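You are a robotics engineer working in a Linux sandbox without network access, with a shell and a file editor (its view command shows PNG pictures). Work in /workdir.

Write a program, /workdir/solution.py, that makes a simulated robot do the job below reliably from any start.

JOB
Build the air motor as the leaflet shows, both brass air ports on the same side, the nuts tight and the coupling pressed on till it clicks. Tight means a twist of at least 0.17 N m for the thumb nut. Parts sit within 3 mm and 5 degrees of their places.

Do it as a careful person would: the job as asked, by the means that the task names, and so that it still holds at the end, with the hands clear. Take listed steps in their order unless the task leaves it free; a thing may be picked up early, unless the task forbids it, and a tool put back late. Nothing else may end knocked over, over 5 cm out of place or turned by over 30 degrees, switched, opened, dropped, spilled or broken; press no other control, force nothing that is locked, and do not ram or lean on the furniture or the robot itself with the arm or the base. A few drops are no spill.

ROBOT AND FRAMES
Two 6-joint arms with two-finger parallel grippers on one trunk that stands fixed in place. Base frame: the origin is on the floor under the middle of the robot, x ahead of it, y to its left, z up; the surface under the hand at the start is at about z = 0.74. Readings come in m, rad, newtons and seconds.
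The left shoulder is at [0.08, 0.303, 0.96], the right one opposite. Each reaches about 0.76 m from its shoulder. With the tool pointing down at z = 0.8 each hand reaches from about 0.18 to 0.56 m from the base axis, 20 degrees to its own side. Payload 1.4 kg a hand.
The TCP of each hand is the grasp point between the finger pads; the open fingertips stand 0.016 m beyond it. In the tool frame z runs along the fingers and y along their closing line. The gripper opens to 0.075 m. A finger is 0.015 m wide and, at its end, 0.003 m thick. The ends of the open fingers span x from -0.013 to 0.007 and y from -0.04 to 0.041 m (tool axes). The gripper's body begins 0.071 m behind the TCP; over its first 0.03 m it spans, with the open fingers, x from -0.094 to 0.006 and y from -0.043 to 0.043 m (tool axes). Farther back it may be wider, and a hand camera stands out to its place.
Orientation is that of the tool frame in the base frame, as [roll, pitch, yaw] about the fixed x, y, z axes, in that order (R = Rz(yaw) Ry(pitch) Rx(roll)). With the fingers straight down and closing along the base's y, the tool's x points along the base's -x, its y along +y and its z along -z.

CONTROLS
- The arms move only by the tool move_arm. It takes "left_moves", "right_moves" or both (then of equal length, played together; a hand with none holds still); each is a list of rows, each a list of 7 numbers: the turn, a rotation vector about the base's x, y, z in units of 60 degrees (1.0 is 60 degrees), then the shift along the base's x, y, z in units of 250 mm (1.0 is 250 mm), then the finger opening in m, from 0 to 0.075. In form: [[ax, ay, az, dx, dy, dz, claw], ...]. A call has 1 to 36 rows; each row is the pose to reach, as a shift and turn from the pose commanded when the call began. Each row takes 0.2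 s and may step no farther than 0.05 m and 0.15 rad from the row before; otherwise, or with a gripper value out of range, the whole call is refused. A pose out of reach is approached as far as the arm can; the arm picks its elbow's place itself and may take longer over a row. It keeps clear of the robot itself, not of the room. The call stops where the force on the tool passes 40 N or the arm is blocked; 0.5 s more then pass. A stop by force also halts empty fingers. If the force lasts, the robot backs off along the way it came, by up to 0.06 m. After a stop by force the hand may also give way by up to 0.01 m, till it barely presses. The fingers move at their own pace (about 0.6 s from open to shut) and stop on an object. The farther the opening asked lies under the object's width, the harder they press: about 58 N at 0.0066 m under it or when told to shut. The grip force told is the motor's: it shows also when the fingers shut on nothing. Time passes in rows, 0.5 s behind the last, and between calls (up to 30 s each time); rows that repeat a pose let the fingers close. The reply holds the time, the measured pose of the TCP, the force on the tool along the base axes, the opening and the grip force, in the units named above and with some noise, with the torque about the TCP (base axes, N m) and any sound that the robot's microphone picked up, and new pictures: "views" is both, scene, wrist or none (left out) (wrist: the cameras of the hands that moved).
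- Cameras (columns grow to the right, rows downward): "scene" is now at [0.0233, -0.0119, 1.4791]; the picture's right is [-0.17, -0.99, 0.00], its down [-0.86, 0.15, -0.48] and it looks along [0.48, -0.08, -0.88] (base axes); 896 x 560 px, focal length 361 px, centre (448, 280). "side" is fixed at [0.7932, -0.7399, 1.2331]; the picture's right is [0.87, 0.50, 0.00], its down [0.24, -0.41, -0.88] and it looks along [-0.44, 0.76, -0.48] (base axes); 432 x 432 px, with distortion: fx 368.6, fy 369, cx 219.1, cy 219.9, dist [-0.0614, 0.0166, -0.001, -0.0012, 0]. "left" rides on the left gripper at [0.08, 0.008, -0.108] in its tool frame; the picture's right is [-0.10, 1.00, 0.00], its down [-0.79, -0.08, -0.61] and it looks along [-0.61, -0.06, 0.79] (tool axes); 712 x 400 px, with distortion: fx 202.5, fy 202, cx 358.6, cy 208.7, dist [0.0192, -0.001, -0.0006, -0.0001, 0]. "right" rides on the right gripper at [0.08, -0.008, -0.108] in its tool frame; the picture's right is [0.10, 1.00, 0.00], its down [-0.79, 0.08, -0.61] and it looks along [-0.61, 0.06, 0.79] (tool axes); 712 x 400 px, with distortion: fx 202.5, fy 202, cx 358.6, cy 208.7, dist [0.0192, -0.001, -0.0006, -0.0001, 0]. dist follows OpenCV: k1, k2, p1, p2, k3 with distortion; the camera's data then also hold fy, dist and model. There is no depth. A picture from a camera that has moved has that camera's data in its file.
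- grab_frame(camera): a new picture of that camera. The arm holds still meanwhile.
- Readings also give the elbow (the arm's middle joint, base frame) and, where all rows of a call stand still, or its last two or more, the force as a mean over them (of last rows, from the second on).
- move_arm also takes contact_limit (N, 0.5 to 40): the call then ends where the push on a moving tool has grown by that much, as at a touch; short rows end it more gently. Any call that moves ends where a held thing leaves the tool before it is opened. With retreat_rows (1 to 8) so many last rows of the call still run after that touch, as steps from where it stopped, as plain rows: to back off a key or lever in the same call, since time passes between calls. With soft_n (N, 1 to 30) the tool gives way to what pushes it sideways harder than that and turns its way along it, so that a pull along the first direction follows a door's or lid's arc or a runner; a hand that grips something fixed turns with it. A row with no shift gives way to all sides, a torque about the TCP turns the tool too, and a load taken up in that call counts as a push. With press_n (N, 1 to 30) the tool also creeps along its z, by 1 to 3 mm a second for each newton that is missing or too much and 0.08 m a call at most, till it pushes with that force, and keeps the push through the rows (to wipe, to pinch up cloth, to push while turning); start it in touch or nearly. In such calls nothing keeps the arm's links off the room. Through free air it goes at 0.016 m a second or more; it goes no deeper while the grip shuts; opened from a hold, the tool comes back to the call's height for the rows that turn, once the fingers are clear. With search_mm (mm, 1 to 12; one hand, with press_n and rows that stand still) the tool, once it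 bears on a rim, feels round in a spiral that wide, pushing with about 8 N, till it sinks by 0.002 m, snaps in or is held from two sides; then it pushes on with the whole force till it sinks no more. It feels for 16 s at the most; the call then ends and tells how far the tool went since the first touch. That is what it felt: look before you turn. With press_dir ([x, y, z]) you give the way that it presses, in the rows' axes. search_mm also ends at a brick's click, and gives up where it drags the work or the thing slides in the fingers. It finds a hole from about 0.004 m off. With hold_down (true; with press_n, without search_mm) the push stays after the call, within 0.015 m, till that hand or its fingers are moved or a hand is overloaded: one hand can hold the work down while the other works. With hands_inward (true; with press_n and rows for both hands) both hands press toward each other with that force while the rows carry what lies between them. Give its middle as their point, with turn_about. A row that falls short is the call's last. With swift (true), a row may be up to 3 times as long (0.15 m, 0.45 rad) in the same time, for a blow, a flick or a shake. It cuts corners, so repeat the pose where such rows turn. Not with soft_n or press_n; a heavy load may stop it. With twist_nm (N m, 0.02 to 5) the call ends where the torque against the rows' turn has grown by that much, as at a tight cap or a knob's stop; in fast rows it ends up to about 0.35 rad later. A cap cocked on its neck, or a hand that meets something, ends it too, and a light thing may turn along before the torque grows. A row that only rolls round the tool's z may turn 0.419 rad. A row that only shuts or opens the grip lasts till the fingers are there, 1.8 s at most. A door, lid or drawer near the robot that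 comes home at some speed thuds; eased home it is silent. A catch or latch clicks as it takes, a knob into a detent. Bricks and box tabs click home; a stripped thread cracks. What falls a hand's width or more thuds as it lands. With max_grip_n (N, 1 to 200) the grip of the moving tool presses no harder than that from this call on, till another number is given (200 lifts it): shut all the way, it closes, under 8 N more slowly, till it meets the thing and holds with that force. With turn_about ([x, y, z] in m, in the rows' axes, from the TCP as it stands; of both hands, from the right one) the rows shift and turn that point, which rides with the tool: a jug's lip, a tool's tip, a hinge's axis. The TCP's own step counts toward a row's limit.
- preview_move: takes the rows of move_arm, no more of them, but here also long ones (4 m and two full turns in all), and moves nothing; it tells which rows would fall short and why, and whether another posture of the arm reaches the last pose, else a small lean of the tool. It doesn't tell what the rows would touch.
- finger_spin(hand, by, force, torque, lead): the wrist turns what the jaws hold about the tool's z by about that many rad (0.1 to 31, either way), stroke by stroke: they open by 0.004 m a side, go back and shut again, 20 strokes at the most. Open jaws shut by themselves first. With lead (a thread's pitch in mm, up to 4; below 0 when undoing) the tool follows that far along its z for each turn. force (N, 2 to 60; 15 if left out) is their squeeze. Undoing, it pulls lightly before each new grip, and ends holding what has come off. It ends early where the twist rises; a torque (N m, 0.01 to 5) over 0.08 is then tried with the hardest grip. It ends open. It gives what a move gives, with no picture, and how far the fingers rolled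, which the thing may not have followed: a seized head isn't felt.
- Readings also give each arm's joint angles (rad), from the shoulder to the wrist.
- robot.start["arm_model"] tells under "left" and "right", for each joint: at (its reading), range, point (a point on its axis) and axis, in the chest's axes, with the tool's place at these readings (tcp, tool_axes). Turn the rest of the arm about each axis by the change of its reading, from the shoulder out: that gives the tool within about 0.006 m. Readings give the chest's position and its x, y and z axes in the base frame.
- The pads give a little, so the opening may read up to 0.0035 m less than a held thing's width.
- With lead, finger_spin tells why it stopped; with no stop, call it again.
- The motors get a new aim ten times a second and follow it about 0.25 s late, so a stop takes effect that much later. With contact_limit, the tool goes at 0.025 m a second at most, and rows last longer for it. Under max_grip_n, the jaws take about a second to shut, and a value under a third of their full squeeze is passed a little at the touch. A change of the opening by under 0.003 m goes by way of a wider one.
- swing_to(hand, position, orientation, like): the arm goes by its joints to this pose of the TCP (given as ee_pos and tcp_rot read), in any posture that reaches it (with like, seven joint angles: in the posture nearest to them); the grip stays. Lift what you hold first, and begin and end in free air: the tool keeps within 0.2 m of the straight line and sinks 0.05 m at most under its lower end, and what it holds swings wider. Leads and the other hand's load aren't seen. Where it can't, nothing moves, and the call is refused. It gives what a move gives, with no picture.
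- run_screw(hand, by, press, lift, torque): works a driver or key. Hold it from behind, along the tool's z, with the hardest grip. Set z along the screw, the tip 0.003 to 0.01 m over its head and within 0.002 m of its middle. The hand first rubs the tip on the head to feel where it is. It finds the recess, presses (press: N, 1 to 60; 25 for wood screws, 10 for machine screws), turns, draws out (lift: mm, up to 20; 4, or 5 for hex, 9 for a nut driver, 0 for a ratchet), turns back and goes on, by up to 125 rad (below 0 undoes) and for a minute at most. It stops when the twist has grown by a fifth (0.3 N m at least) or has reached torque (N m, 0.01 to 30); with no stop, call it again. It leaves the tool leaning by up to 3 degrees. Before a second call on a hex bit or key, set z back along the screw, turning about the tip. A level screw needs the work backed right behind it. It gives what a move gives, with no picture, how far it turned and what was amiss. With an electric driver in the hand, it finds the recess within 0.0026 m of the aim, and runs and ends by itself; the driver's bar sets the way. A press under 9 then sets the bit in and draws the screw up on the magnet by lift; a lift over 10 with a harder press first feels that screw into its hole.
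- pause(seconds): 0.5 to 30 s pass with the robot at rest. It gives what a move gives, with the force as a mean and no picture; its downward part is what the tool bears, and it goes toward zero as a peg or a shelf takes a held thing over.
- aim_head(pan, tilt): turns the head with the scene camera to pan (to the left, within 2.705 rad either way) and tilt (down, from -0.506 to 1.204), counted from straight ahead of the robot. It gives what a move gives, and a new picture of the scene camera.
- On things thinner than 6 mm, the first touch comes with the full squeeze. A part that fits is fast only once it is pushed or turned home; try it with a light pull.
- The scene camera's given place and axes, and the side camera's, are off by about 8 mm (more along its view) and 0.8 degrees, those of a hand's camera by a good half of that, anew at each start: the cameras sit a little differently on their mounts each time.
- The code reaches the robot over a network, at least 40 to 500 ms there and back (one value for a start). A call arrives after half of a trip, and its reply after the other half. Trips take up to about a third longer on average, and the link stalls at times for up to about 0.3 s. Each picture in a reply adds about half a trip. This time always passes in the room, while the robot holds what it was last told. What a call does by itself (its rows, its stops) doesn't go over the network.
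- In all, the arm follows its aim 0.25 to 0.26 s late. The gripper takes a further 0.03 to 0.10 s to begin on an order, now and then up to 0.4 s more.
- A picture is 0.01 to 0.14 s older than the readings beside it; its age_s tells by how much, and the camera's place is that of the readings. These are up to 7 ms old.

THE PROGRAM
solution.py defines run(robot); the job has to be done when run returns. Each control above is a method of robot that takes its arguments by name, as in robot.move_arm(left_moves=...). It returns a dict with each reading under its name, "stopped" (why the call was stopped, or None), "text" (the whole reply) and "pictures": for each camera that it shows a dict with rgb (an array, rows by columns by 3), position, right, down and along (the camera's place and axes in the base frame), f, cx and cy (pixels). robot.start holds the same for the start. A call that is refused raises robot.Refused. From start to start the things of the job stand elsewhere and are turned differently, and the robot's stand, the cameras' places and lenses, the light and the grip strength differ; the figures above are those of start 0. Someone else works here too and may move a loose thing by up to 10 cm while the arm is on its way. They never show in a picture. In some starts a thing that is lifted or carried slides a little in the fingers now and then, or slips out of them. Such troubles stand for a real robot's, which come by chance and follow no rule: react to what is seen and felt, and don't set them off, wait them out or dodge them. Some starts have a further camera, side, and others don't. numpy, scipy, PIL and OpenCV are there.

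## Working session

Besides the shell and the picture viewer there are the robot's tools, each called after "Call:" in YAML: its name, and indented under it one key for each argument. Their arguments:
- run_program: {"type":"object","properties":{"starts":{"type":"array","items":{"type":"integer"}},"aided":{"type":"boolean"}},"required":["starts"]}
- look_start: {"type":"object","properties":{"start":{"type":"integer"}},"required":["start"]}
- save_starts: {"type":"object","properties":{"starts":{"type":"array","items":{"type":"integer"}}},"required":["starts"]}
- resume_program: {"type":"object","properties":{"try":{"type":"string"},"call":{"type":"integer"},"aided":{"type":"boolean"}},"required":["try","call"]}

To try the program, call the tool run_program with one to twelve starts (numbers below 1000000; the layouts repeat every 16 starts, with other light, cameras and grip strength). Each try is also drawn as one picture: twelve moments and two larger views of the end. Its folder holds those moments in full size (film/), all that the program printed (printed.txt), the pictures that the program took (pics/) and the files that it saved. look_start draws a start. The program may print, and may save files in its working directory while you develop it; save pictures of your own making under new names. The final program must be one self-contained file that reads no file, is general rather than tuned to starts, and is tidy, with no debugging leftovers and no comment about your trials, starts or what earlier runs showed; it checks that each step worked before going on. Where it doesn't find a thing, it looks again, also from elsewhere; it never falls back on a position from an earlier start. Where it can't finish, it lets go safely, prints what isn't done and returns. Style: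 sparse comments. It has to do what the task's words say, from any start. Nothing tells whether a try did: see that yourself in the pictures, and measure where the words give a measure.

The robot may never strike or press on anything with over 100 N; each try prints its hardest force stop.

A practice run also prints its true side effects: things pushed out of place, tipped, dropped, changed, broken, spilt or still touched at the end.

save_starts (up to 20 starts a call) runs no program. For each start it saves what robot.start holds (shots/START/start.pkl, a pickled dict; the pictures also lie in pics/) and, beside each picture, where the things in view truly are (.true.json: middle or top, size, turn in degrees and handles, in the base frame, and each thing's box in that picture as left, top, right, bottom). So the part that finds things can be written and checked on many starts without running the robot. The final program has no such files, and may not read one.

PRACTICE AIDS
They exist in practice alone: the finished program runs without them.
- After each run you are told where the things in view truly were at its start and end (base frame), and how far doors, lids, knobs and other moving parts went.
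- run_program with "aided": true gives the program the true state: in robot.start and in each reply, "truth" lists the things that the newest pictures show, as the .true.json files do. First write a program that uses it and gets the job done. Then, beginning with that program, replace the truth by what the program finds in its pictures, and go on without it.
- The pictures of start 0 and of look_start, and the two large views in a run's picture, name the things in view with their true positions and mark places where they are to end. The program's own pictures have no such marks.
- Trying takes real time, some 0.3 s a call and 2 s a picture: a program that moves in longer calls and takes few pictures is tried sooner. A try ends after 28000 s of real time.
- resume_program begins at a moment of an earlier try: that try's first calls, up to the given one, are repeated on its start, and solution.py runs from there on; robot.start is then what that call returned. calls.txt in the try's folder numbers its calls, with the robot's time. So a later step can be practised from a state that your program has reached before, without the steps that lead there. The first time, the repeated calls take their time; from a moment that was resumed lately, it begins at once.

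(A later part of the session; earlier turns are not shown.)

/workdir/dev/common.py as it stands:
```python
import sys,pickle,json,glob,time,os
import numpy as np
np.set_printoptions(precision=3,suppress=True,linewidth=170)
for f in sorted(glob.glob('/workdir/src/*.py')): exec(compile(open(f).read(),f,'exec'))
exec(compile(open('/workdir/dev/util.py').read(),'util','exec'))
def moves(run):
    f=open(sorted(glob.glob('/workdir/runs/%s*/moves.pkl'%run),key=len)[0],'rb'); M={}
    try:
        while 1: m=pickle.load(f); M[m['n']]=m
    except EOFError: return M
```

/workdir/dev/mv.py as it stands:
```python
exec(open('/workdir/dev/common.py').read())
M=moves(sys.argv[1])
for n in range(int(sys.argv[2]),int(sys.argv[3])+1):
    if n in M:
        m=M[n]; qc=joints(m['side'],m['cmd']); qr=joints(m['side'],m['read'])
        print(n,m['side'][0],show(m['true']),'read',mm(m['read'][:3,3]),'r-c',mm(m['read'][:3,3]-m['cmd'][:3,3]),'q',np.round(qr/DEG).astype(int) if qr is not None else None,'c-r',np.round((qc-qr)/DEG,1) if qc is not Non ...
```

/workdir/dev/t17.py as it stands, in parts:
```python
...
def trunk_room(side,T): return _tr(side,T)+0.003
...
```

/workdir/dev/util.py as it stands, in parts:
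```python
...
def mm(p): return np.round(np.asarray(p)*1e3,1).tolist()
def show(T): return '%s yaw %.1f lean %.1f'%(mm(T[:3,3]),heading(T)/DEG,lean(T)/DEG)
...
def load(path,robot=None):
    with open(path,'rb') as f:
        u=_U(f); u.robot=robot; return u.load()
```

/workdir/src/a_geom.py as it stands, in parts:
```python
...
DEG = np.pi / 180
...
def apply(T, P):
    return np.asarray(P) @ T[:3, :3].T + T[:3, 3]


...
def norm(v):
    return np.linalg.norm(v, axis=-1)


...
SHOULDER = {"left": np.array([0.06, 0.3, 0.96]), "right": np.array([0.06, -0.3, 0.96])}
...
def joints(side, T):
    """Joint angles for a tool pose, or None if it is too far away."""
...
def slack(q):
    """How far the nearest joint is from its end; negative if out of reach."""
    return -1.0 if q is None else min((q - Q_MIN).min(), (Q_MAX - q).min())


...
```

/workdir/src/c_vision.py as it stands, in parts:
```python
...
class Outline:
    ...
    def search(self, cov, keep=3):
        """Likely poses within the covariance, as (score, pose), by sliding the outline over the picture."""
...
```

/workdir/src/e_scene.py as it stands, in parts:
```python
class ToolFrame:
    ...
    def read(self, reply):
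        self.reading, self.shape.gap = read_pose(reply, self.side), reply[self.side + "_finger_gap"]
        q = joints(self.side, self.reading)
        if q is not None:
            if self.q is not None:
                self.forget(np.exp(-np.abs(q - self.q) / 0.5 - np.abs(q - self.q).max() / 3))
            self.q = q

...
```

```bash
cd /workdir; cat > /tmp/tr1.py <<'E'
exec(open('/workdir/dev/common.py').read())
import re
rows=[]
for r in ('034_start10','034_start3'):
    for T,q,t in pickle.load(open('runs/%s/prev.pkl'%r,'rb')):
        if 'other arm' in t: continue
        m=re.search(r'short by ([\d.]+) m and ([\d.]+) rad',t)
        kind=0 if not m else 1 if 'another posture' in t else 2
        rows.append((trunk_room('left',T),kind,float(m.group(1)) if m else 0,T,q,r))
rows.sort(key=lambda x:x[0])
import collections
for lo in np.arange(-0.012,0.035,0.003):
    L=[x for x in rows if lo<=x[0]<lo+0.003]
    print('%.0f'%(lo*1e3),collections.Counter(x[1] for x in L))
for x in rows:
    if x[1] and x[0]>0.004:
        P=apply(x[3],[[-0.035, 0, -0.031], [0.061, 0, -0.111]])
        print('%.1f'%(x[0]*1e3),x[1],x[2],show(x[3]),mm(P[0]),mm(P[1]),np.round(x[4]/DEG),x[5][-2:])
E
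python3 /tmp/tr1.py | head -120
```

```text
-12 Counter({2: 34, 1: 3, 0: 1})
-9 Counter({2: 29, 1: 6, 0: 2})
-6 Counter({2: 21, 1: 9, 0: 5})
-3 Counter({2: 23, 1: 12, 0: 4})
-0 Counter({1: 18, 0: 11, 2: 9})
3 Counter({0: 15, 2: 11, 1: 6})
6 Counter({0: 29, 1: 11, 2: 5})
9 Counter({0: 26, 1: 8})
12 Counter({0: 28, 1: 15, 2: 1})
15 Counter({0: 31, 1: 12})
18 Counter({0: 32, 1: 6})
21 Counter({0: 45, 1: 5})
24 Counter({0: 40, 1: 6})
27 Counter({0: 72, 1: 2})
30 Counter({0: 54})
33 Counter({0: 28, 1: 1})
4.0 2 0.02 [222.2, 146.8, 798.0] yaw 125.2 lean 168.6 [238.5, 123.8, 835.3] [175.1, 213.6, 894.7] [-44.   5. 145.  19.  -2. -11.] 10
4.1 1 0.091 [331.3, 145.3, 804.7] yaw -163.4 lean 121.2 [323.3, 143.0, 850.7] [210.1, 109.1, 810.1] [-50.  15. 151. -19.  52.  51.] 10
4.2 2 0.044 [293.2, -43.2, 830.4] yaw -140.0 lean 132.9 [294.1, -42.5, 877.2] [199.1, -122.2, 861.3] [-68.  49.  74.  75.  44. 115.] t3
4.2 2 0.019 [308.5, 67.8, 878.0] yaw 178.2 lean 119.2 [298.5, 68.1, 923.6] [181.9, 71.8, 878.8] [-61.   1. 145.  -9.  49.  40.] 10
4.3 1 0.055 [327.7, 203.4, 817.9] yaw -160.3 lean 126.4 [323.8, 201.9, 864.4] [209.5, 161.0, 834.7] [-39.   3. 158. -16.  43.  44.] t3
4.6 1 0.062 [330.8, 50.7, 816.7] yaw 177.6 lean 131.7 [331.0, 50.7, 863.4] [207.5, 55.8, 845.0] [-54.  17. 137.  -8.  36.  40.] t3
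4.8 2 0.011 [228.9, 15.1, 830.8] yaw 101.4 lean 129.2 [228.5, 17.0, 877.5] [204.2, 137.2, 853.7] [-51.   3. 154. -25. -21. -18.] 10
4.8 2 0.01 [302.2, -63.0, 837.6] yaw -174.4 lean 137.8 [307.3, -62.5, 884.1] [183.0, -74.6, 878.7] [-66.  33.  99.  32.  40.  66.] t3
4.9 1 0.149 [228.5, 184.7, 790.8] yaw -175.2 lean 170.8 [258.0, 187.1, 827.0] [150.8, 178.2, 890.6] [-32.   4. 148.  21.   5.  36.] t3
5.6 1 0.115 [338.1, 182.8, 776.0] yaw -176.8 lean 117.9 [327.0, 182.2, 821.4] [211.6, 175.8, 773.9] [-39.  31. 167. -72.  37.  23.] t3
5.7 2 0.009 [291.4, -51.9, 772.1] yaw -171.6 lean 163.0 [315.5, -48.3, 812.0] [201.5, -65.2, 860.4] [-57.  42.  94.  36.  15.  65.] t3
5.7 1 0.101 [303.5, 149.2, 781.4] yaw -137.0 lean 126.5 [300.5, 146.4, 828.0] [211.7, 63.6, 798.5] [-54.  28. 130.  31.  53. 101.] 10
5.7 2 0.008 [296.2, 179.9, 782.4] yaw -171.2 lean 158.4 [317.1, 183.1, 824.1] [199.8, 165.0, 863.1] [-30.  10. 144.   8.  13.  36.] 10
6.1 1 0.123 [236.7, 248.7, 822.5] yaw -157.5 lean 152.1 [251.8, 255.0, 866.3] [138.9, 208.1, 892.1] [-25. -21. 160.  21.  20.  44.] t3
6.2 1 0.118 [222.0, 244.6, 803.8] yaw -131.2 lean 166.7 [239.7, 264.8, 842.0] [166.1, 180.6, 897.8] [-18.  -8. 155.  28.  12.  66.] 10
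6.3 2 0.01 [305.7, 103.2, 829.8] yaw 167.4 lean 139.6 [312.2, 101.8, 876.0] [190.2, 129.1, 874.8] [-46.   2. 147.  -4.  21.  27.] 10
6.4 1 0.044 [318.1, 107.4, 779.4] yaw 171.6 lean 149.0 [332.1, 105.3, 824.0] [209.9, 123.4, 843.2] [-41.  17. 140.  -4.  16.  29.] t3
6.6 1 0.118 [323.1, 85.3, 774.0] yaw 152.3 lean 128.9 [321.2, 86.3, 820.8] [212.6, 143.2, 796.3] [-44.  22. 157. -49.  13.  10.] t3
6.8 2 0.136 [338.6, 38.1, 778.9] yaw -176.4 lean 124.5 [332.9, 37.8, 825.3] [212.8, 30.3, 791.6] [-58.  29. 135. -19.  47.  47.] 10
6.9 1 0.244 [230.0, 8.1, 862.0] yaw 120.9 lean 131.3 [229.9, 8.3, 908.7] [166.4, 114.2, 889.5] [-60.  -4. 150. -15.   1.   1.] t3
7.2 1 0.058 [321.5, 205.5, 781.4] yaw -156.0 lean 139.4 [327.4, 208.1, 827.8] [213.2, 157.3, 826.0] [-33.  11. 152.  -8.  33.  49.] 10
7.3 1 0.053 [329.0, 205.4, 822.8] yaw 157.7 lean 124.7 [323.9, 207.5, 869.2] [212.4, 253.2, 835.9] [-18.  -3. 172. -43.  -4.  -3.] t3
7.4 1 0.156 [338.7, -15.6, 786.8] yaw -171.7 lean 120.0 [329.4, -16.9, 832.6] [213.4, -33.8, 789.4] [-65.  37. 119.  -2.  56.  58.] 10
7.7 2 0.006 [300.2, -1.1, 874.7] yaw 166.5 lean 123.7 [294.0, 0.4, 921.1] [177.5, 28.3, 885.5] [-65.   9. 135.  -7.  41.  35.] t3
7.9 2 0.015 [308.9, 167.4, 874.2] yaw 161.4 lean 120.5 [300.5, 170.2, 920.1] [188.9, 207.7, 878.1] [-35. -25. 169. -23.  14.   9.] 10
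8.1 2 0.017 [284.8, 68.2, 840.8] yaw -136.5 lean 133.0 [285.6, 69.0, 887.5] [195.7, -16.3, 871.9] [-62.  28. 109.  59.  45. 112.] t3
8.4 1 0.076 [328.4, 167.9, 814.1] yaw -154.3 lean 120.9 [320.6, 164.1, 860.1] [214.4, 112.9, 818.8] [-49.  13. 148.  -5.  56.  62.] t3
8.7 1 0.175 [250.8, 128.4, 825.2] yaw 164.4 lean 152.0 [266.5, 124.0, 869.0] [148.8, 157.0, 894.6] [-46.  -5. 149.  11.  14.  28.] 10
8.8 1 0.074 [337.7, 219.2, 778.3] yaw -176.7 lean 132.5 [338.5, 219.2, 825.1] [214.8, 212.1, 808.4] [-25.  13. 164. -40.  20.  20.] t3
9.5 1 0.055 [339.3, 208.3, 819.1] yaw -171.0 lean 125.1 [334.2, 207.5, 865.6] [215.0, 188.6, 833.1] [-33.   2. 164. -32.  33.  27.] 10
9.5 1 0.108 [225.9, 159.2, 861.0] yaw 139.5 lean 153.4 [239.1, 147.9, 904.4] [146.6, 227.0, 932.9] [-40. -22. 151.  24.  -0.  -0.] t3
10.2 1 0.08 [342.7, 148.9, 818.6] yaw -176.7 lean 120.1 [333.4, 148.4, 864.4] [216.2, 141.7, 821.5] [-44.  11. 160. -39.  40.  29.] 10
10.2 1 0.151 [249.4, 198.0, 858.6] yaw -161.6 lean 136.1 [252.9, 199.2, 905.2] [134.6, 159.9, 896.2] [-49. -21. 155.  26.  40.  60.] 10
10.4 1 0.13 [321.3, 64.0, 788.7] yaw -146.0 lean 120.3 [313.7, 58.9, 834.6] [216.4, -6.9, 792.0] [-62.  38. 112.  40.  59. 102.] t3
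10.9 1 0.073 [310.3, 207.2, 783.0] yaw -139.1 lean 131.5 [310.3, 207.2, 829.8] [216.9, 126.3, 810.8] [-41.  16. 146.   9.  48.  78.] t3
11.4 1 0.301 [225.5, -40.3, 842.2] yaw 143.7 lean 144.6 [234.0, -46.6, 887.7] [133.6, 27.1, 897.4] [-69.  14. 126.   9.  18.  28.] t3
11.8 1 0.12 [343.4, 108.7, 779.7] yaw -174.1 lean 123.2 [336.7, 108.1, 826.0] [217.8, 95.8, 789.5] [-50.  24. 149. -34.  44.  39.] 10
12.2 2 0.128 [322.9, -25.6, 781.8] yaw 147.5 lean 130.2 [322.0, -25.1, 828.5] [218.2, 41.0, 806.9] [-57.  29. 135. -31.  18.  16.] 10
12.3 1 0.195 [265.9, 106.9, 856.8] yaw 174.1 lean 137.9 [271.0, 106.4, 903.2] [146.8, 119.3, 898.3] [-55.  -8. 148.  10.  31.  41.] 10
12.4 1 0.068 [343.6, 182.8, 819.2] yaw -171.9 lean 121.9 [335.9, 181.7, 865.3] [218.4, 165.1, 826.2] [-39.   7. 162. -36.  38.  29.] t3
12.7 1 0.101 [246.0, 176.4, 856.5] yaw 145.0 lean 144.8 [254.8, 170.2, 902.0] [152.8, 241.6, 912.1] [-33. -28. 159.  14.  -1.  -2.] 10
12.8 1 0.13 [341.1, 103.8, 773.1] yaw -165.4 lean 122.8 [334.2, 102.0, 819.3] [218.8, 72.0, 781.8] [-53.  27. 142. -20.  51.  53.] t3
13.1 1 0.119 [325.3, 146.2, 776.3] yaw 147.0 lean 120.2 [317.6, 151.2, 822.1] [219.1, 215.2, 779.4] [-28.  32. 171. -82.  -4.  -2.] 10
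13.2 1 0.075 [337.5, 181.3, 807.3] yaw -159.5 lean 123.2 [331.2, 179.0, 853.6] [219.2, 137.1, 817.1] [-43.  11. 154. -20.  49.  48.] 10
13.5 1 0.058 [301.9, 161.5, 801.3] yaw -132.1 lean 132.1 [302.3, 161.9, 848.1] [219.3, 70.1, 830.6] [-49.  21. 130.  36.  47. 101.] t3
13.7 1 0.209 [272.6, 71.3, 875.1] yaw 157.1 lean 129.5 [271.1, 71.9, 921.8] [158.0, 119.7, 898.5] [-58. -11. 152.  -6.  26.  24.] t3
13.8 1 0.255 [227.7, 51.5, 851.3] yaw 163.3 lean 141.3 [235.4, 49.2, 897.3] [115.7, 85.2, 899.8] [-66.  -2. 142.  12.  28.  42.] 10
14.0 1 0.146 [266.2, 54.5, 782.5] yaw 111.4 lean 117.7 [262.1, 64.9, 827.9] [220.0, 172.4, 780.2] [-39.  30. 166. -75. -26. -15.] t3
14.3 1 0.102 [346.3, 185.0, 779.8] yaw -175.6 lean 122.8 [339.2, 184.5, 826.0] [220.3, 175.4, 788.6] [-36.  22. 164. -56.  33.  25.] 10
14.6 1 0.279 [226.7, 11.2, 863.9] yaw 150.6 lean 135.6 [229.6, 9.6, 910.5] [121.0, 70.6, 900.6] [-69.  -0. 141.   3.  27.  31.] t3
14.6 1 0.112 [311.2, -34.8, 778.7] yaw -138.3 lean 135.5 [313.6, -32.6, 825.3] [220.6, -115.4, 815.1] [-64.  53.  79.  63.  42. 112.] t3
14.9 1 0.091 [346.6, 200.9, 781.1] yaw -179.1 lean 125.7 [341.8, 200.8, 827.6] [220.9, 199.0, 796.3] [-30.  19. 165. -54.  24.  19.] t3
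14.9 1 0.291 [228.1, 5.3, 862.6] yaw 168.5 lean 136.4 [231.9, 4.5, 909.2] [109.8, 29.4, 900.9] [-73.   7. 131.  17.  37.  53.] t3
15.3 1 0.105 [321.9, 111.5, 779.5] yaw 143.7 lean 128.6 [320.0, 113.0, 826.2] [221.3, 185.4, 801.1] [-35.  19. 162. -52.  -1.  -1.] t3
15.4 1 0.122 [265.7, 147.8, 829.3] yaw 152.4 lean 151.1 [279.5, 140.5, 873.4] [170.7, 197.3, 896.9] [-38.  -8. 151.   8.   5.   9.] t3
15.4 1 0.099 [247.6, 185.7, 825.6] yaw 150.3 lean 154.9 [263.7, 176.5, 868.5] [158.7, 236.3, 900.2] [-32. -13. 155.  13.   1.   2.] 10
15.6 1 0.176 [224.0, 129.1, 825.0] yaw 153.0 lean 156.9 [241.8, 120.0, 867.2] [135.2, 174.4, 903.1] [-48.  -7. 149.  16.   8.  20.] t3
15.9 1 0.139 [339.5, -7.8, 772.2] yaw -161.1 lean 130.1 [338.3, -8.2, 818.9] [221.9, -48.0, 796.9] [-61.  40. 107.  21.  49.  75.] t3
16.0 1 0.102 [327.4, -4.8, 798.1] yaw -147.7 lean 128.6 [325.4, -6.1, 844.8] [222.0, -71.5, 819.6] [-63.  44.  94.  49.  51.  99.] t3
16.3 1 0.254 [225.1, 18.3, 840.2] yaw 138.4 lean 148.2 [235.2, 9.4, 884.9] [142.7, 91.7, 902.3] [-63.   5. 137.   8.  11.  18.] 10
16.4 1 0.078 [339.5, 172.3, 792.1] yaw -159.8 lean 128.7 [337.3, 171.5, 838.8] [222.4, 129.1, 813.9] [-42.  15. 150. -16.  44.  49.] t3
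16.8 1 0.116 [256.2, 224.1, 829.6] yaw -165.9 lean 153.7 [273.3, 228.4, 872.9] [155.5, 198.8, 902.1] [-27. -15. 154.  20.  17.  38.] 10
16.9 1 0.105 [262.2, 233.7, 876.0] yaw -172.7 lean 139.2 [268.3, 234.5, 922.4] [144.4, 218.6, 920.1] [-31. -35. 158.  22.  24.  31.] t3
17.4 1 0.119 [285.7, 200.9, 876.4] yaw 172.5 lean 130.2 [284.6, 201.1, 923.1] [162.6, 217.1, 901.4] [-34. -33. 164.   3.  20.  18.] 10
17.9 1 0.109 [340.0, 153.1, 790.4] yaw -156.5 lean 118.0 [330.0, 148.7, 835.9] [223.9, 102.7, 788.6] [-50.  23. 148. -18.  58.  58.] 10
18.0 1 0.147 [244.3, 199.9, 877.5] yaw -133.3 lean 130.3 [243.6, 199.2, 924.3] [159.2, 109.5, 902.7] [-56.  -2. 137.  59.  48. 109.] t3
18.6 1 0.134 [251.5, 218.9, 873.8] yaw -142.3 lean 132.6 [252.2, 219.5, 920.6] [154.2, 143.7, 904.1] [-49. -14. 147.  44.  47.  86.] 10
18.8 1 0.189 [238.9, 25.7, 869.5] yaw 112.4 lean 128.0 [237.8, 28.3, 916.2] [191.3, 141.3, 889.9] [-52.  -9. 154. -16. -12. -10.] t3
18.8 1 0.114 [309.6, 163.1, 781.8] yaw -132.0 lean 117.2 [301.9, 154.5, 827.1] [224.8, 69.0, 778.4] [-55.  35. 125.  43.  60. 116.] t3
20.0 1 0.08 [241.7, 226.5, 814.6] yaw 168.6 lean 169.3 [269.8, 220.9, 851.6] [162.7, 242.4, 912.3] [-21.  -4. 148.  25.   2.  10.] t3
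20.7 1 0.062 [331.6, 238.1, 823.1] yaw -146.0 lean 116.4 [321.5, 231.3, 868.2] [226.7, 167.4, 817.8] [-39.   7. 158. -15.  59.  56.] t3
21.4 1 0.174 [225.0, 122.7, 828.4] yaw 157.5 lean 163.1 [247.6, 113.3, 868.2] [141.3, 157.4, 916.9] [-48.  -1. 142.  24.   7.  24.] t3
21.5 1 0.111 [266.4, 242.0, 877.1] yaw -134.2 lean 129.2 [265.1, 240.6, 923.9] [179.6, 152.6, 899.9] [-44. -11. 145.  45.  51.  89.] 10
22.2 1 0.112 [229.2, 159.7, 862.8] yaw 150.2 lean 161.2 [249.3, 148.2, 903.4] [148.1, 206.2, 948.2] [-40. -13. 144.  31.   3.  10.] 10
23.2 1 0.139 [246.8, 198.9, 855.8] yaw -151.4 lean 143.7 [255.5, 203.7, 901.5] [146.0, 143.9, 909.2] [-45. -15. 149.  34.  35.  70.] t3
23.2 1 0.132 [227.6, 203.1, 819.8] yaw -164.4 lean 166.4 [253.3, 210.3, 858.2] [145.2, 180.1, 913.3] [-29.  -7. 150.  28.  10.  44.] t3
24.3 1 0.088 [327.0, 88.3, 797.1] yaw -140.5 lean 127.2 [324.3, 86.1, 843.7] [230.3, 8.7, 815.6] [-56.  33. 115.  40.  52. 100.] t3
24.4 1 0.084 [280.0, 242.1, 877.1] yaw -172.7 lean 141.3 [287.9, 243.1, 923.1] [164.0, 227.3, 925.6] [-24. -30. 155.  20.  19.  25.] t3
24.5 1 0.124 [264.6, 162.1, 840.1] yaw 179.6 lean 151.9 [280.9, 161.9, 884.0] [158.6, 162.9, 909.4] [-40.  -9. 147.  19.  17.  36.] t3
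24.6 1 0.179 [233.7, 140.3, 836.0] yaw 177.4 lean 154.8 [252.1, 139.5, 879.0] [131.3, 145.0, 910.6] [-48.  -8. 147.  23.  18.  42.] t3
26.4 1 0.116 [286.0, 203.8, 877.7] yaw -156.7 lean 132.5 [286.7, 204.2, 924.4] [173.0, 155.2, 907.8] [-43. -17. 150.  24.  43.  57.] 10
26.6 1 0.113 [245.9, 209.6, 831.4] yaw 177.7 lean 160.6 [268.7, 208.6, 872.3] [151.7, 213.4, 915.9] [-28. -12. 151.  24.   8.  24.] 10
27.3 1 0.215 [248.9, 77.4, 869.1] yaw 166.8 lean 139.2 [254.9, 75.9, 915.5] [133.3, 104.5, 913.3] [-61.  -8. 144.  14.  29.  39.] 10
29.9 1 0.215 [229.8, 75.1, 870.7] yaw 149.6 lean 139.7 [235.5, 71.7, 917.0] [127.8, 135.0, 915.9] [-61. -14. 149.   9.  19.  24.] t3
33.1 1 0.081 [338.9, 219.2, 796.5] yaw -142.0 lean 118.3 [330.4, 212.6, 842.1] [239.1, 141.2, 795.4] [-41.  19. 149.  -7.  60.  68.] t3
```

```bash
cd /workdir; cat > /tmp/tr2.py <<'E'
exec(open('/workdir/dev/common.py').read())
import re
from scipy.optimize import minimize, differential_evolution
rows=[]
for r in ('034_start10','034_start3'):
    for T,q,t in pickle.load(open('runs/%s/prev.pkl'%r,'rb')):
        if 'other arm' in t: continue
        rows.append(('left',T,'no clear posture' in t))
d=pickle.load(open('runs/016_start12/prev.pkl','rb')); print(len(d),d[0])
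for x in d:
    T,t=x[0],x[-1]
    if 'every row' in t or "robot's body" in t:
        q=joints('right',T)
        if slack(q)>0.0: rows.append(('right',T,"robot's body" in t and 'no clear posture' in t))
Ts=np.array([r[1] for r in rows]); y=np.array([r[2] for r in rows]); S=np.array([SHOULDER[r[0]] for r in rows]); sg=np.sign(S[:,1])
print(len(y),y.sum())
def room(p):
    out=[]
    for c,rad,sh in ((p[0:3],p[3],p[4]),(p[5:8],p[8],p[9])):
        C=np.tile(c,(len(Ts),1)); C[:,1]*=sg
        P=np.einsum('nij,nj->ni',Ts[:,:3,:3],C)+Ts[:,:3,3]
        out.append(np.minimum(norm(np.maximum(P[:,::2]-p[10:12],0)),norm(P-S)-sh)-rad)
    return np.min(out,0)
p0=np.array([-0.035,0,-0.031,0.09,0.058,0.061,0,-0.111,0.061,0.046,0.145,0.825])
def loss(p,s=0.001): return np.logaddexp(0,np.where(y,1,-1)*room(p)/s).sum()+((p-p0)**2).sum()/0.03**2*0.2
print(loss(p0))
best=None
rng=np.random.default_rng(0)
for k in range(12):
    p=p0+rng.normal(0,0.008,12)*(k>0)
    for s in (0.004,0.002,0.001): p=minimize(loss,p,args=(s,),method='Powell').x
    r=room(p); print('%.1f'%loss(p),mm(p),'errors',((r<0)!=y).sum(),'max blocked room',mm(np.sort(r[y])[-3:]))
E
python3 /tmp/tr2.py 2>&1 | cut -c1-260; python3 dev/mv.py 033_start26 0 0 2>/dev/null | head -3; grep -n "robot's body\|TROUBLE" runs/033_start26/dev.log | cut -c1-260 | head
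```

```text
450 (array([[-0.73 , -0.68 ,  0.067,  0.207],
       [-0.678,  0.733,  0.062, -0.39 ],
       [-0.091,  0.   , -0.996,  0.915],
       [ 0.   ,  0.   ,  0.   ,  1.   ]]), array([-0.399, -0.34 ,  2.354,  1.09 ,  0.083,  1.145]), 'every row is in reach')
1019 226
510.6819500309165
165.5 [-37.5, 0.3, -68.6, 55.2, 88.3, 83.7, 6.8, -123.3, 2.5, 84.4, 176.0, 874.5] errors 43 max blocked room [9.0, 10.9, 23.0]
166.3 [-37.6, 0.6, -68.3, 56.1, 87.6, 84.4, 6.8, -123.6, 2.5, 84.0, 175.4, 874.2] errors 42 max blocked room [9.3, 10.9, 23.1]
164.4 [-36.8, 0.2, -68.6, 53.5, 89.7, 82.9, 6.3, -123.8, 2.3, 84.8, 177.1, 875.5] errors 42 max blocked room [8.9, 10.2, 22.0]
165.6 [-36.8, -0.3, -69.8, 54.7, 88.1, 83.6, 6.7, -123.6, 2.6, 84.2, 175.8, 874.8] errors 44 max blocked room [8.9, 10.9, 23.0]
166.7 [-37.8, 0.7, -68.1, 56.3, 87.5, 84.0, 6.8, -122.7, 2.7, 84.3, 175.5, 873.7] errors 43 max blocked room [9.3, 11.6, 23.6]
165.3 [-37.6, 0.5, -68.5, 54.8, 88.7, 83.2, 6.8, -123.2, 2.5, 84.6, 176.4, 874.7] errors 42 max blocked room [8.9, 11.0, 23.0]
165.5 [-37.9, 0.4, -68.6, 55.3, 88.3, 83.5, 6.8, -123.3, 2.5, 84.4, 176.1, 874.5] errors 42 max blocked room [8.9, 11.0, 23.0]
163.1 [-37.7, 0.3, -68.4, 51.9, 91.7, 81.6, 5.3, -123.2, 2.0, 86.1, 179.1, 875.8] errors 44 max blocked room [8.6, 9.7, 20.8]
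166.3 [-37.7, 0.5, -68.7, 56.2, 87.4, 83.6, 6.8, -122.8, 2.9, 84.2, 175.5, 873.7] errors 42 max blocked room [9.2, 11.5, 23.5]
164.0 [-37.5, -0.2, -69.3, 53.4, 89.8, 83.7, 6.1, -124.4, 2.0, 84.5, 177.0, 876.3] errors 42 max blocked room [8.8, 9.5, 21.4]
163.6 [-36.8, -0.4, -69.3, 52.1, 90.7, 83.0, 5.9, -124.1, 1.9, 85.1, 177.9, 876.4] errors 45 max blocked room [8.6, 9.5, 21.2]
164.2 [-37.7, -0.2, -69.4, 53.7, 89.4, 83.9, 6.0, -124.7, 2.0, 84.4, 176.7, 876.4] errors 41 max blocked room [8.9, 9.5, 21.4]
120: 166  317.1   <move_arm> ["left hand out of reach, approached as far as the arm can: row 4 (row 4: the arm would meet the robot's body; short by 0.004 m and 0.0 rad)"]
122: 167  318.1   <move_arm> ["left hand out of reach, approached as far as the arm can: row 1 (row 1: the arm would meet the robot's body; short by 0.005 m and 0.017 rad)"]
124: 168  320.1   <move_arm> ["left hand out of reach, approached as far as the arm can: row 5 (row 5: the arm would meet the robot's body; short by 0.003 m and 0.017 rad)"]
126: 168  320.1 TROUBLE the vane sticks
132: 181  340.9 TROUBLE the vane did not stay where it was put
139: 190  362.1 TROUBLE the vane is not to be seen
```

```bash
cd /workdir; cat >> /tmp/tr2.py <<'E'
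r=room(p); r0=room(p0)
for i in np.argsort(-r*y)[:22]: print('%.1f %.1f'%(r[i]*1e3,r0[i]*1e3),rows[i][0],show(Ts[i]),mm(apply(Ts[i],[[-0.0375,0,-0.069],[0.084,0.006,-0.124]]).ravel()),np.round(joints(rows[i][0],Ts[i])/DEG))
print('free but negative')
for i in np.argsort(r*~y)[:22]: print('%.1f %.1f'%(r[i]*1e3,r0[i]*1e3),rows[i][0],show(Ts[i]),mm(apply(Ts[i],[[-0.0375,0,-0.069],[0.084,0.006,-0.124]]).ravel()),np.round(joints(rows[i][0],Ts[i])/DEG))
M=moves('033_start26')
for n in (165,166,167,168):
    if n in M:
        Ts=np.array([M[n]['cmd'],M[n]['read']]); S=np.array([SHOULDER['left']]*2); sg=np.ones(2); print(n,mm(room(p)),mm(room(p0)),show(Ts[0]),show(Ts[1]),np.round(joints('left',Ts[1])/DEG))
E
sed -i 's/for k in range(12)/for k in range(1)/' /tmp/tr2.py; python3 /tmp/tr2.py 2>&1 | tail -50| cut -c1-200
```

```text
165.5 [-37.5, 0.3, -68.6, 55.2, 88.3, 83.7, 6.8, -123.3, 2.5, 84.4, 176.0, 874.5] errors 43 max blocked room [9.0, 10.9, 23.0]
23.0 12.2 left [322.9, -25.6, 781.8] yaw 147.5 lean 130.2 [298.9, -10.3, 855.0, 200.5, 59.4, 797.7] [-57.  29. 135. -31.  18.  16.]
10.9 6.8 left [338.6, 38.1, 778.9] yaw -176.4 lean 124.5 [303.1, 35.9, 848.9, 188.8, 34.8, 780.0] [-58.  29. 135. -19.  47.  47.]
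9.0 -5.5 right [227.5, -262.4, 791.2] yaw 172.0 lean 163.6 [243.8, -264.7, 868.0, 113.9, -240.3, 886.5] [ 13.  -9. 161.  13.  -6. -20.]
8.7 -4.2 left [302.5, -45.0, 789.1] yaw 143.2 lean 126.1 [275.5, -24.8, 860.0, 186.2, 49.4, 794.3] [-61.  28. 138. -37.  19.  15.]
5.1 -0.2 left [234.0, 211.0, 823.8] yaw 166.3 lean 148.1 [229.5, 212.1, 902.2, 102.4, 249.2, 884.6] [-32. -27. 165.  11.   9.  15.]
4.9 3.3 left [231.2, 193.1, 846.4] yaw 160.3 lean 144.4 [222.1, 196.4, 924.4, 101.0, 246.2, 898.5] [-37. -33. 163.  15.  10.  14.]
4.6 4.0 left [222.2, 146.8, 798.0] yaw 125.2 lean 168.6 [235.5, 127.9, 873.0, 165.5, 237.6, 902.9] [-44.   5. 145.  19.  -2. -11.]
3.8 -10.9 left [287.5, -58.4, 780.1] yaw 137.6 lean 127.6 [264.1, -37.0, 851.9, 181.2, 46.9, 789.3] [-62.  30. 137. -37.  16.  13.]
3.7 0.4 left [316.5, 94.9, 783.6] yaw -152.0 lean 129.0 [290.0, 80.8, 856.2, 181.9, 30.1, 796.4] [-57.  27. 129.  17.  51.  81.]
2.9 -2.5 right [206.2, -310.0, 850.1] yaw 93.3 lean 171.7 [207.7, -337.0, 923.8, 206.4, -208.7, 960.6] [-11. -22. 152.  48.  -8. -75.]
2.1 -1.1 right [225.0, -168.2, 767.1] yaw -107.3 lean 171.4 [233.0, -142.7, 840.9, 189.1, -263.4, 877.2] [ 41.  12. 147.  14.   4.  31.]
1.0 -11.3 left [233.8, 162.3, 793.5] yaw -173.5 lean 158.7 [243.6, 163.4, 871.4, 110.6, 154.2, 878.5] [-42.   0. 152.  14.  16.  47.]
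0.7 -11.6 left [234.6, 78.7, 793.1] yaw 163.4 lean 158.7 [244.1, 75.9, 871.0, 118.1, 119.7, 878.1] [-54.  11. 139.  12.  13.  36.]
0.4 3.3 left [229.5, -61.8, 806.6] yaw 108.1 lean 153.4 [230.3, -64.2, 885.1, 194.7, 64.3, 879.8] [-64.  26. 117.  11.  -3.  -7.]
0.3 -0.7 left [284.4, 232.0, 788.7] yaw 145.6 lean 151.3 [284.2, 232.1, 867.2, 177.9, 312.2, 857.2] [-13.  -2. 159.  -4. -10. -19.]
0.2 4.8 left [228.9, 15.1, 830.8] yaw 101.4 lean 129.2 [223.0, 44.3, 903.5, 205.3, 162.5, 844.1] [-51.   3. 154. -25. -21. -18.]
0.0 -2.8 left [288.1, -24.8, 788.5] yaw -137.6 lean 141.6 [278.2, -33.9, 865.8, 178.6, -116.7, 833.4] [-64.  46.  88.  59.  36. 111.]
0.0 -5.9 left [254.9, 242.5, 825.0] yaw -177.7 lean 144.6 [245.5, 242.1, 902.9, 114.4, 242.9, 877.4] [-24. -26. 166.   8.  15.  22.]
19.3 16.4 left [339.5, 172.3, 792.1] yaw -159.8 lean 128.7 [311.0, 161.7, 864.5, 197.4, 126.3, 804.0] [-42.  15. 150. -16.  44.  49.]
37.1 34.7 left [238.3, 72.6, 852.5] yaw 118.4 lean 176.2 [254.0, 43.7, 923.8, 199.8, 156.3, 970.7] [-53.  16. 115.  45.  -1.  -9.]
42.7 48.4 right [321.9, -335.8, 877.8] yaw 166.7 lean 147.3 [316.3, -334.4, 956.1, 189.3, -298.2, 936.7] [ -6. -17. 146.  18.  -4.  -6.]
35.5 28.8 left [253.1, 126.0, 839.2] yaw -147.4 lean 154.1 [256.0, 127.9, 917.7, 140.5, 61.2, 914.0] [-49.   4. 134.  38.  26.  81.]
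free but negative
-4.3 0.4 left [221.8, -17.5, 826.6] yaw 145.8 lean 147.0 [216.7, -14.0, 904.9, 111.1, 65.1, 884.8] [-68.  13. 130.   8.  18.  29.]
-3.6 -9.5 right [217.8, -148.3, 835.4] yaw -66.7 lean 163.4 [211.4, -133.4, 912.2, 258.2, -257.2, 930.2] [ 43.  -4. 142.  36.  16.  70.]
-2.5 -21.4 right [277.0, -340.0, 763.2] yaw -137.5 lean 126.9 [252.9, -362.0, 834.6, 162.7, -436.6, 770.5] [-39.  16. 161.  -9.  52.  76.]
-2.5 -61.0 right [262.2, -69.5, 770.3] yaw 158.6 lean 124.1 [228.6, -56.3, 840.0, 125.0, -9.2, 770.1] [ 70.  31. 130.  22. -56. -93.]
-2.5 -3.8 right [289.2, -363.1, 829.3] yaw -146.5 lean 134.4 [269.9, -375.8, 904.4, 163.0, -439.5, 856.0] [-36.  -8. 155.  12.  42.  61.]
-2.5 -6.8 left [324.6, 58.7, 777.6] yaw -177.8 lean 126.3 [291.3, 57.4, 848.7, 174.9, 59.0, 783.4] [-57.  26. 141. -21.  44.  45.]
-2.5 -20.3 right [248.8, -391.0, 820.4] yaw -128.1 lean 134.2 [234.4, -409.3, 895.4, 153.1, -503.3, 846.7] [-50.   7. 143.  42.  44. 107.]
-2.5 -11.8 left [320.6, 109.1, 781.6] yaw -177.5 lean 117.0 [276.3, 107.2, 846.3, 171.9, 108.6, 763.1] [-56.  27. 157. -49.  49.  37.]
-2.5 -35.5 right [247.0, -366.2, 805.0] yaw -133.7 lean 136.1 [232.6, -381.3, 880.7, 141.4, -468.0, 836.1] [-44.   0. 154.  26.  44.  91.]
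-2.5 -17.1 right [305.2, -35.6, 766.0] yaw -159.0 lean 129.2 [277.4, -46.3, 838.7, 163.8, -83.6, 779.2] [ 57.  27. 148. -40. -27. -24.]
-2.5 5.5 right [284.7, -393.2, 838.0] yaw 148.5 lean 138.0 [269.1, -383.7, 914.4, 163.8, -312.2, 874.0] [-18. -22. 165.  -4.  -9. -10.]
-2.5 -9.1 left [321.1, 68.5, 775.0] yaw 170.4 lean 125.0 [286.6, 74.4, 845.3, 174.4, 99.5, 777.4] [-55.  25. 151. -41.  35.  30.]
-2.3 1.0 left [325.3, 229.7, 838.9] yaw -176.3 lean 125.7 [291.2, 227.5, 909.6, 175.5, 226.0, 842.9] [-26. -13. 168. -26.  24.  19.]
-2.1 -1.3 right [211.4, 97.8, 861.9] yaw 175.4 lean 129.2 [181.7, 100.1, 934.5, 63.2, 115.6, 875.1] [ 83.  36.  92.  50. -51. -86.]
-2.0 -0.6 right [243.3, -91.5, 788.5] yaw -126.0 lean 158.5 [248.9, -83.7, 866.4, 165.8, -188.0, 873.0] [ 48.  10. 143.   5.   2.   5.]
-2.0 -8.5 left [322.5, 112.8, 796.8] yaw 170.9 lean 121.1 [283.3, 119.1, 864.6, 175.7, 142.3, 789.0] [-49.  18. 161. -51.  34.  24.]
-1.8 16.8 left [316.8, 54.5, 849.4] yaw 168.8 lean 134.1 [293.8, 59.1, 924.4, 173.2, 89.0, 875.4] [-53.   7. 139.  -3.  29.  32.]
-1.6 -4.3 left [228.5, 131.3, 799.3] yaw 92.5 lean 165.3 [229.3, 112.5, 875.6, 229.6, 244.2, 898.0] [-45.   6. 143.  20. -10. -41.]
-1.2 -2.0 left [323.5, 42.4, 829.4] yaw 171.4 lean 127.0 [291.3, 47.2, 900.9, 176.5, 70.6, 836.9] [-57.  14. 141. -16.  37.  34.]
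-1.2 6.7 left [274.0, 147.0, 807.8] yaw 138.9 lean 150.0 [272.5, 148.3, 886.3, 176.4, 240.0, 873.2] [-34.  -2. 153.  -1.  -3.  -6.]
-0.9 0.9 right [280.3, -363.8, 926.3] yaw 155.6 lean 127.8 [251.5, -350.7, 998.2, 146.7, -296.5, 935.8] [ -9. -50. 158.  20. -12.  -9.]
-0.8 10.7 left [282.0, 66.4, 834.5] yaw 141.7 lean 140.4 [270.1, 75.7, 911.6, 172.8, 160.1, 876.5] [-49.   1. 147.  -7.   7.   8.]
165 [-1.1, 1.0] [16.1, 18.5] [315.6, 4.4, 830.7] yaw 179.3 lean 141.7 [316.9, 4.5, 833.5] yaw 179.5 lean 141.5 [-58.  22. 117.  19.  32.  51.]
166 [-2.5, -2.5] [11.0, 16.0] [315.6, 4.4, 823.2] yaw 179.3 lean 141.7 [317.1, 4.8, 829.6] yaw 179.5 lean 141.5 [-58.  23. 117.  18.  32.  51.]
167 [-2.5, -2.5] [8.1, 15.9] [311.7, 7.1, 819.8] yaw 178.6 lean 142.9 [316.9, 4.6, 829.6] yaw 179.5 lean 141.5 [-58.  23. 117.  18.  32.  51.]
168 [-2.5, -2.5] [8.1, 15.0] [311.7, 7.1, 819.8] yaw 178.6 lean 142.9 [316.2, 4.5, 828.4] yaw -179.4 lean 141.8 [-58.  23. 117.  19.  32.  53.]
```

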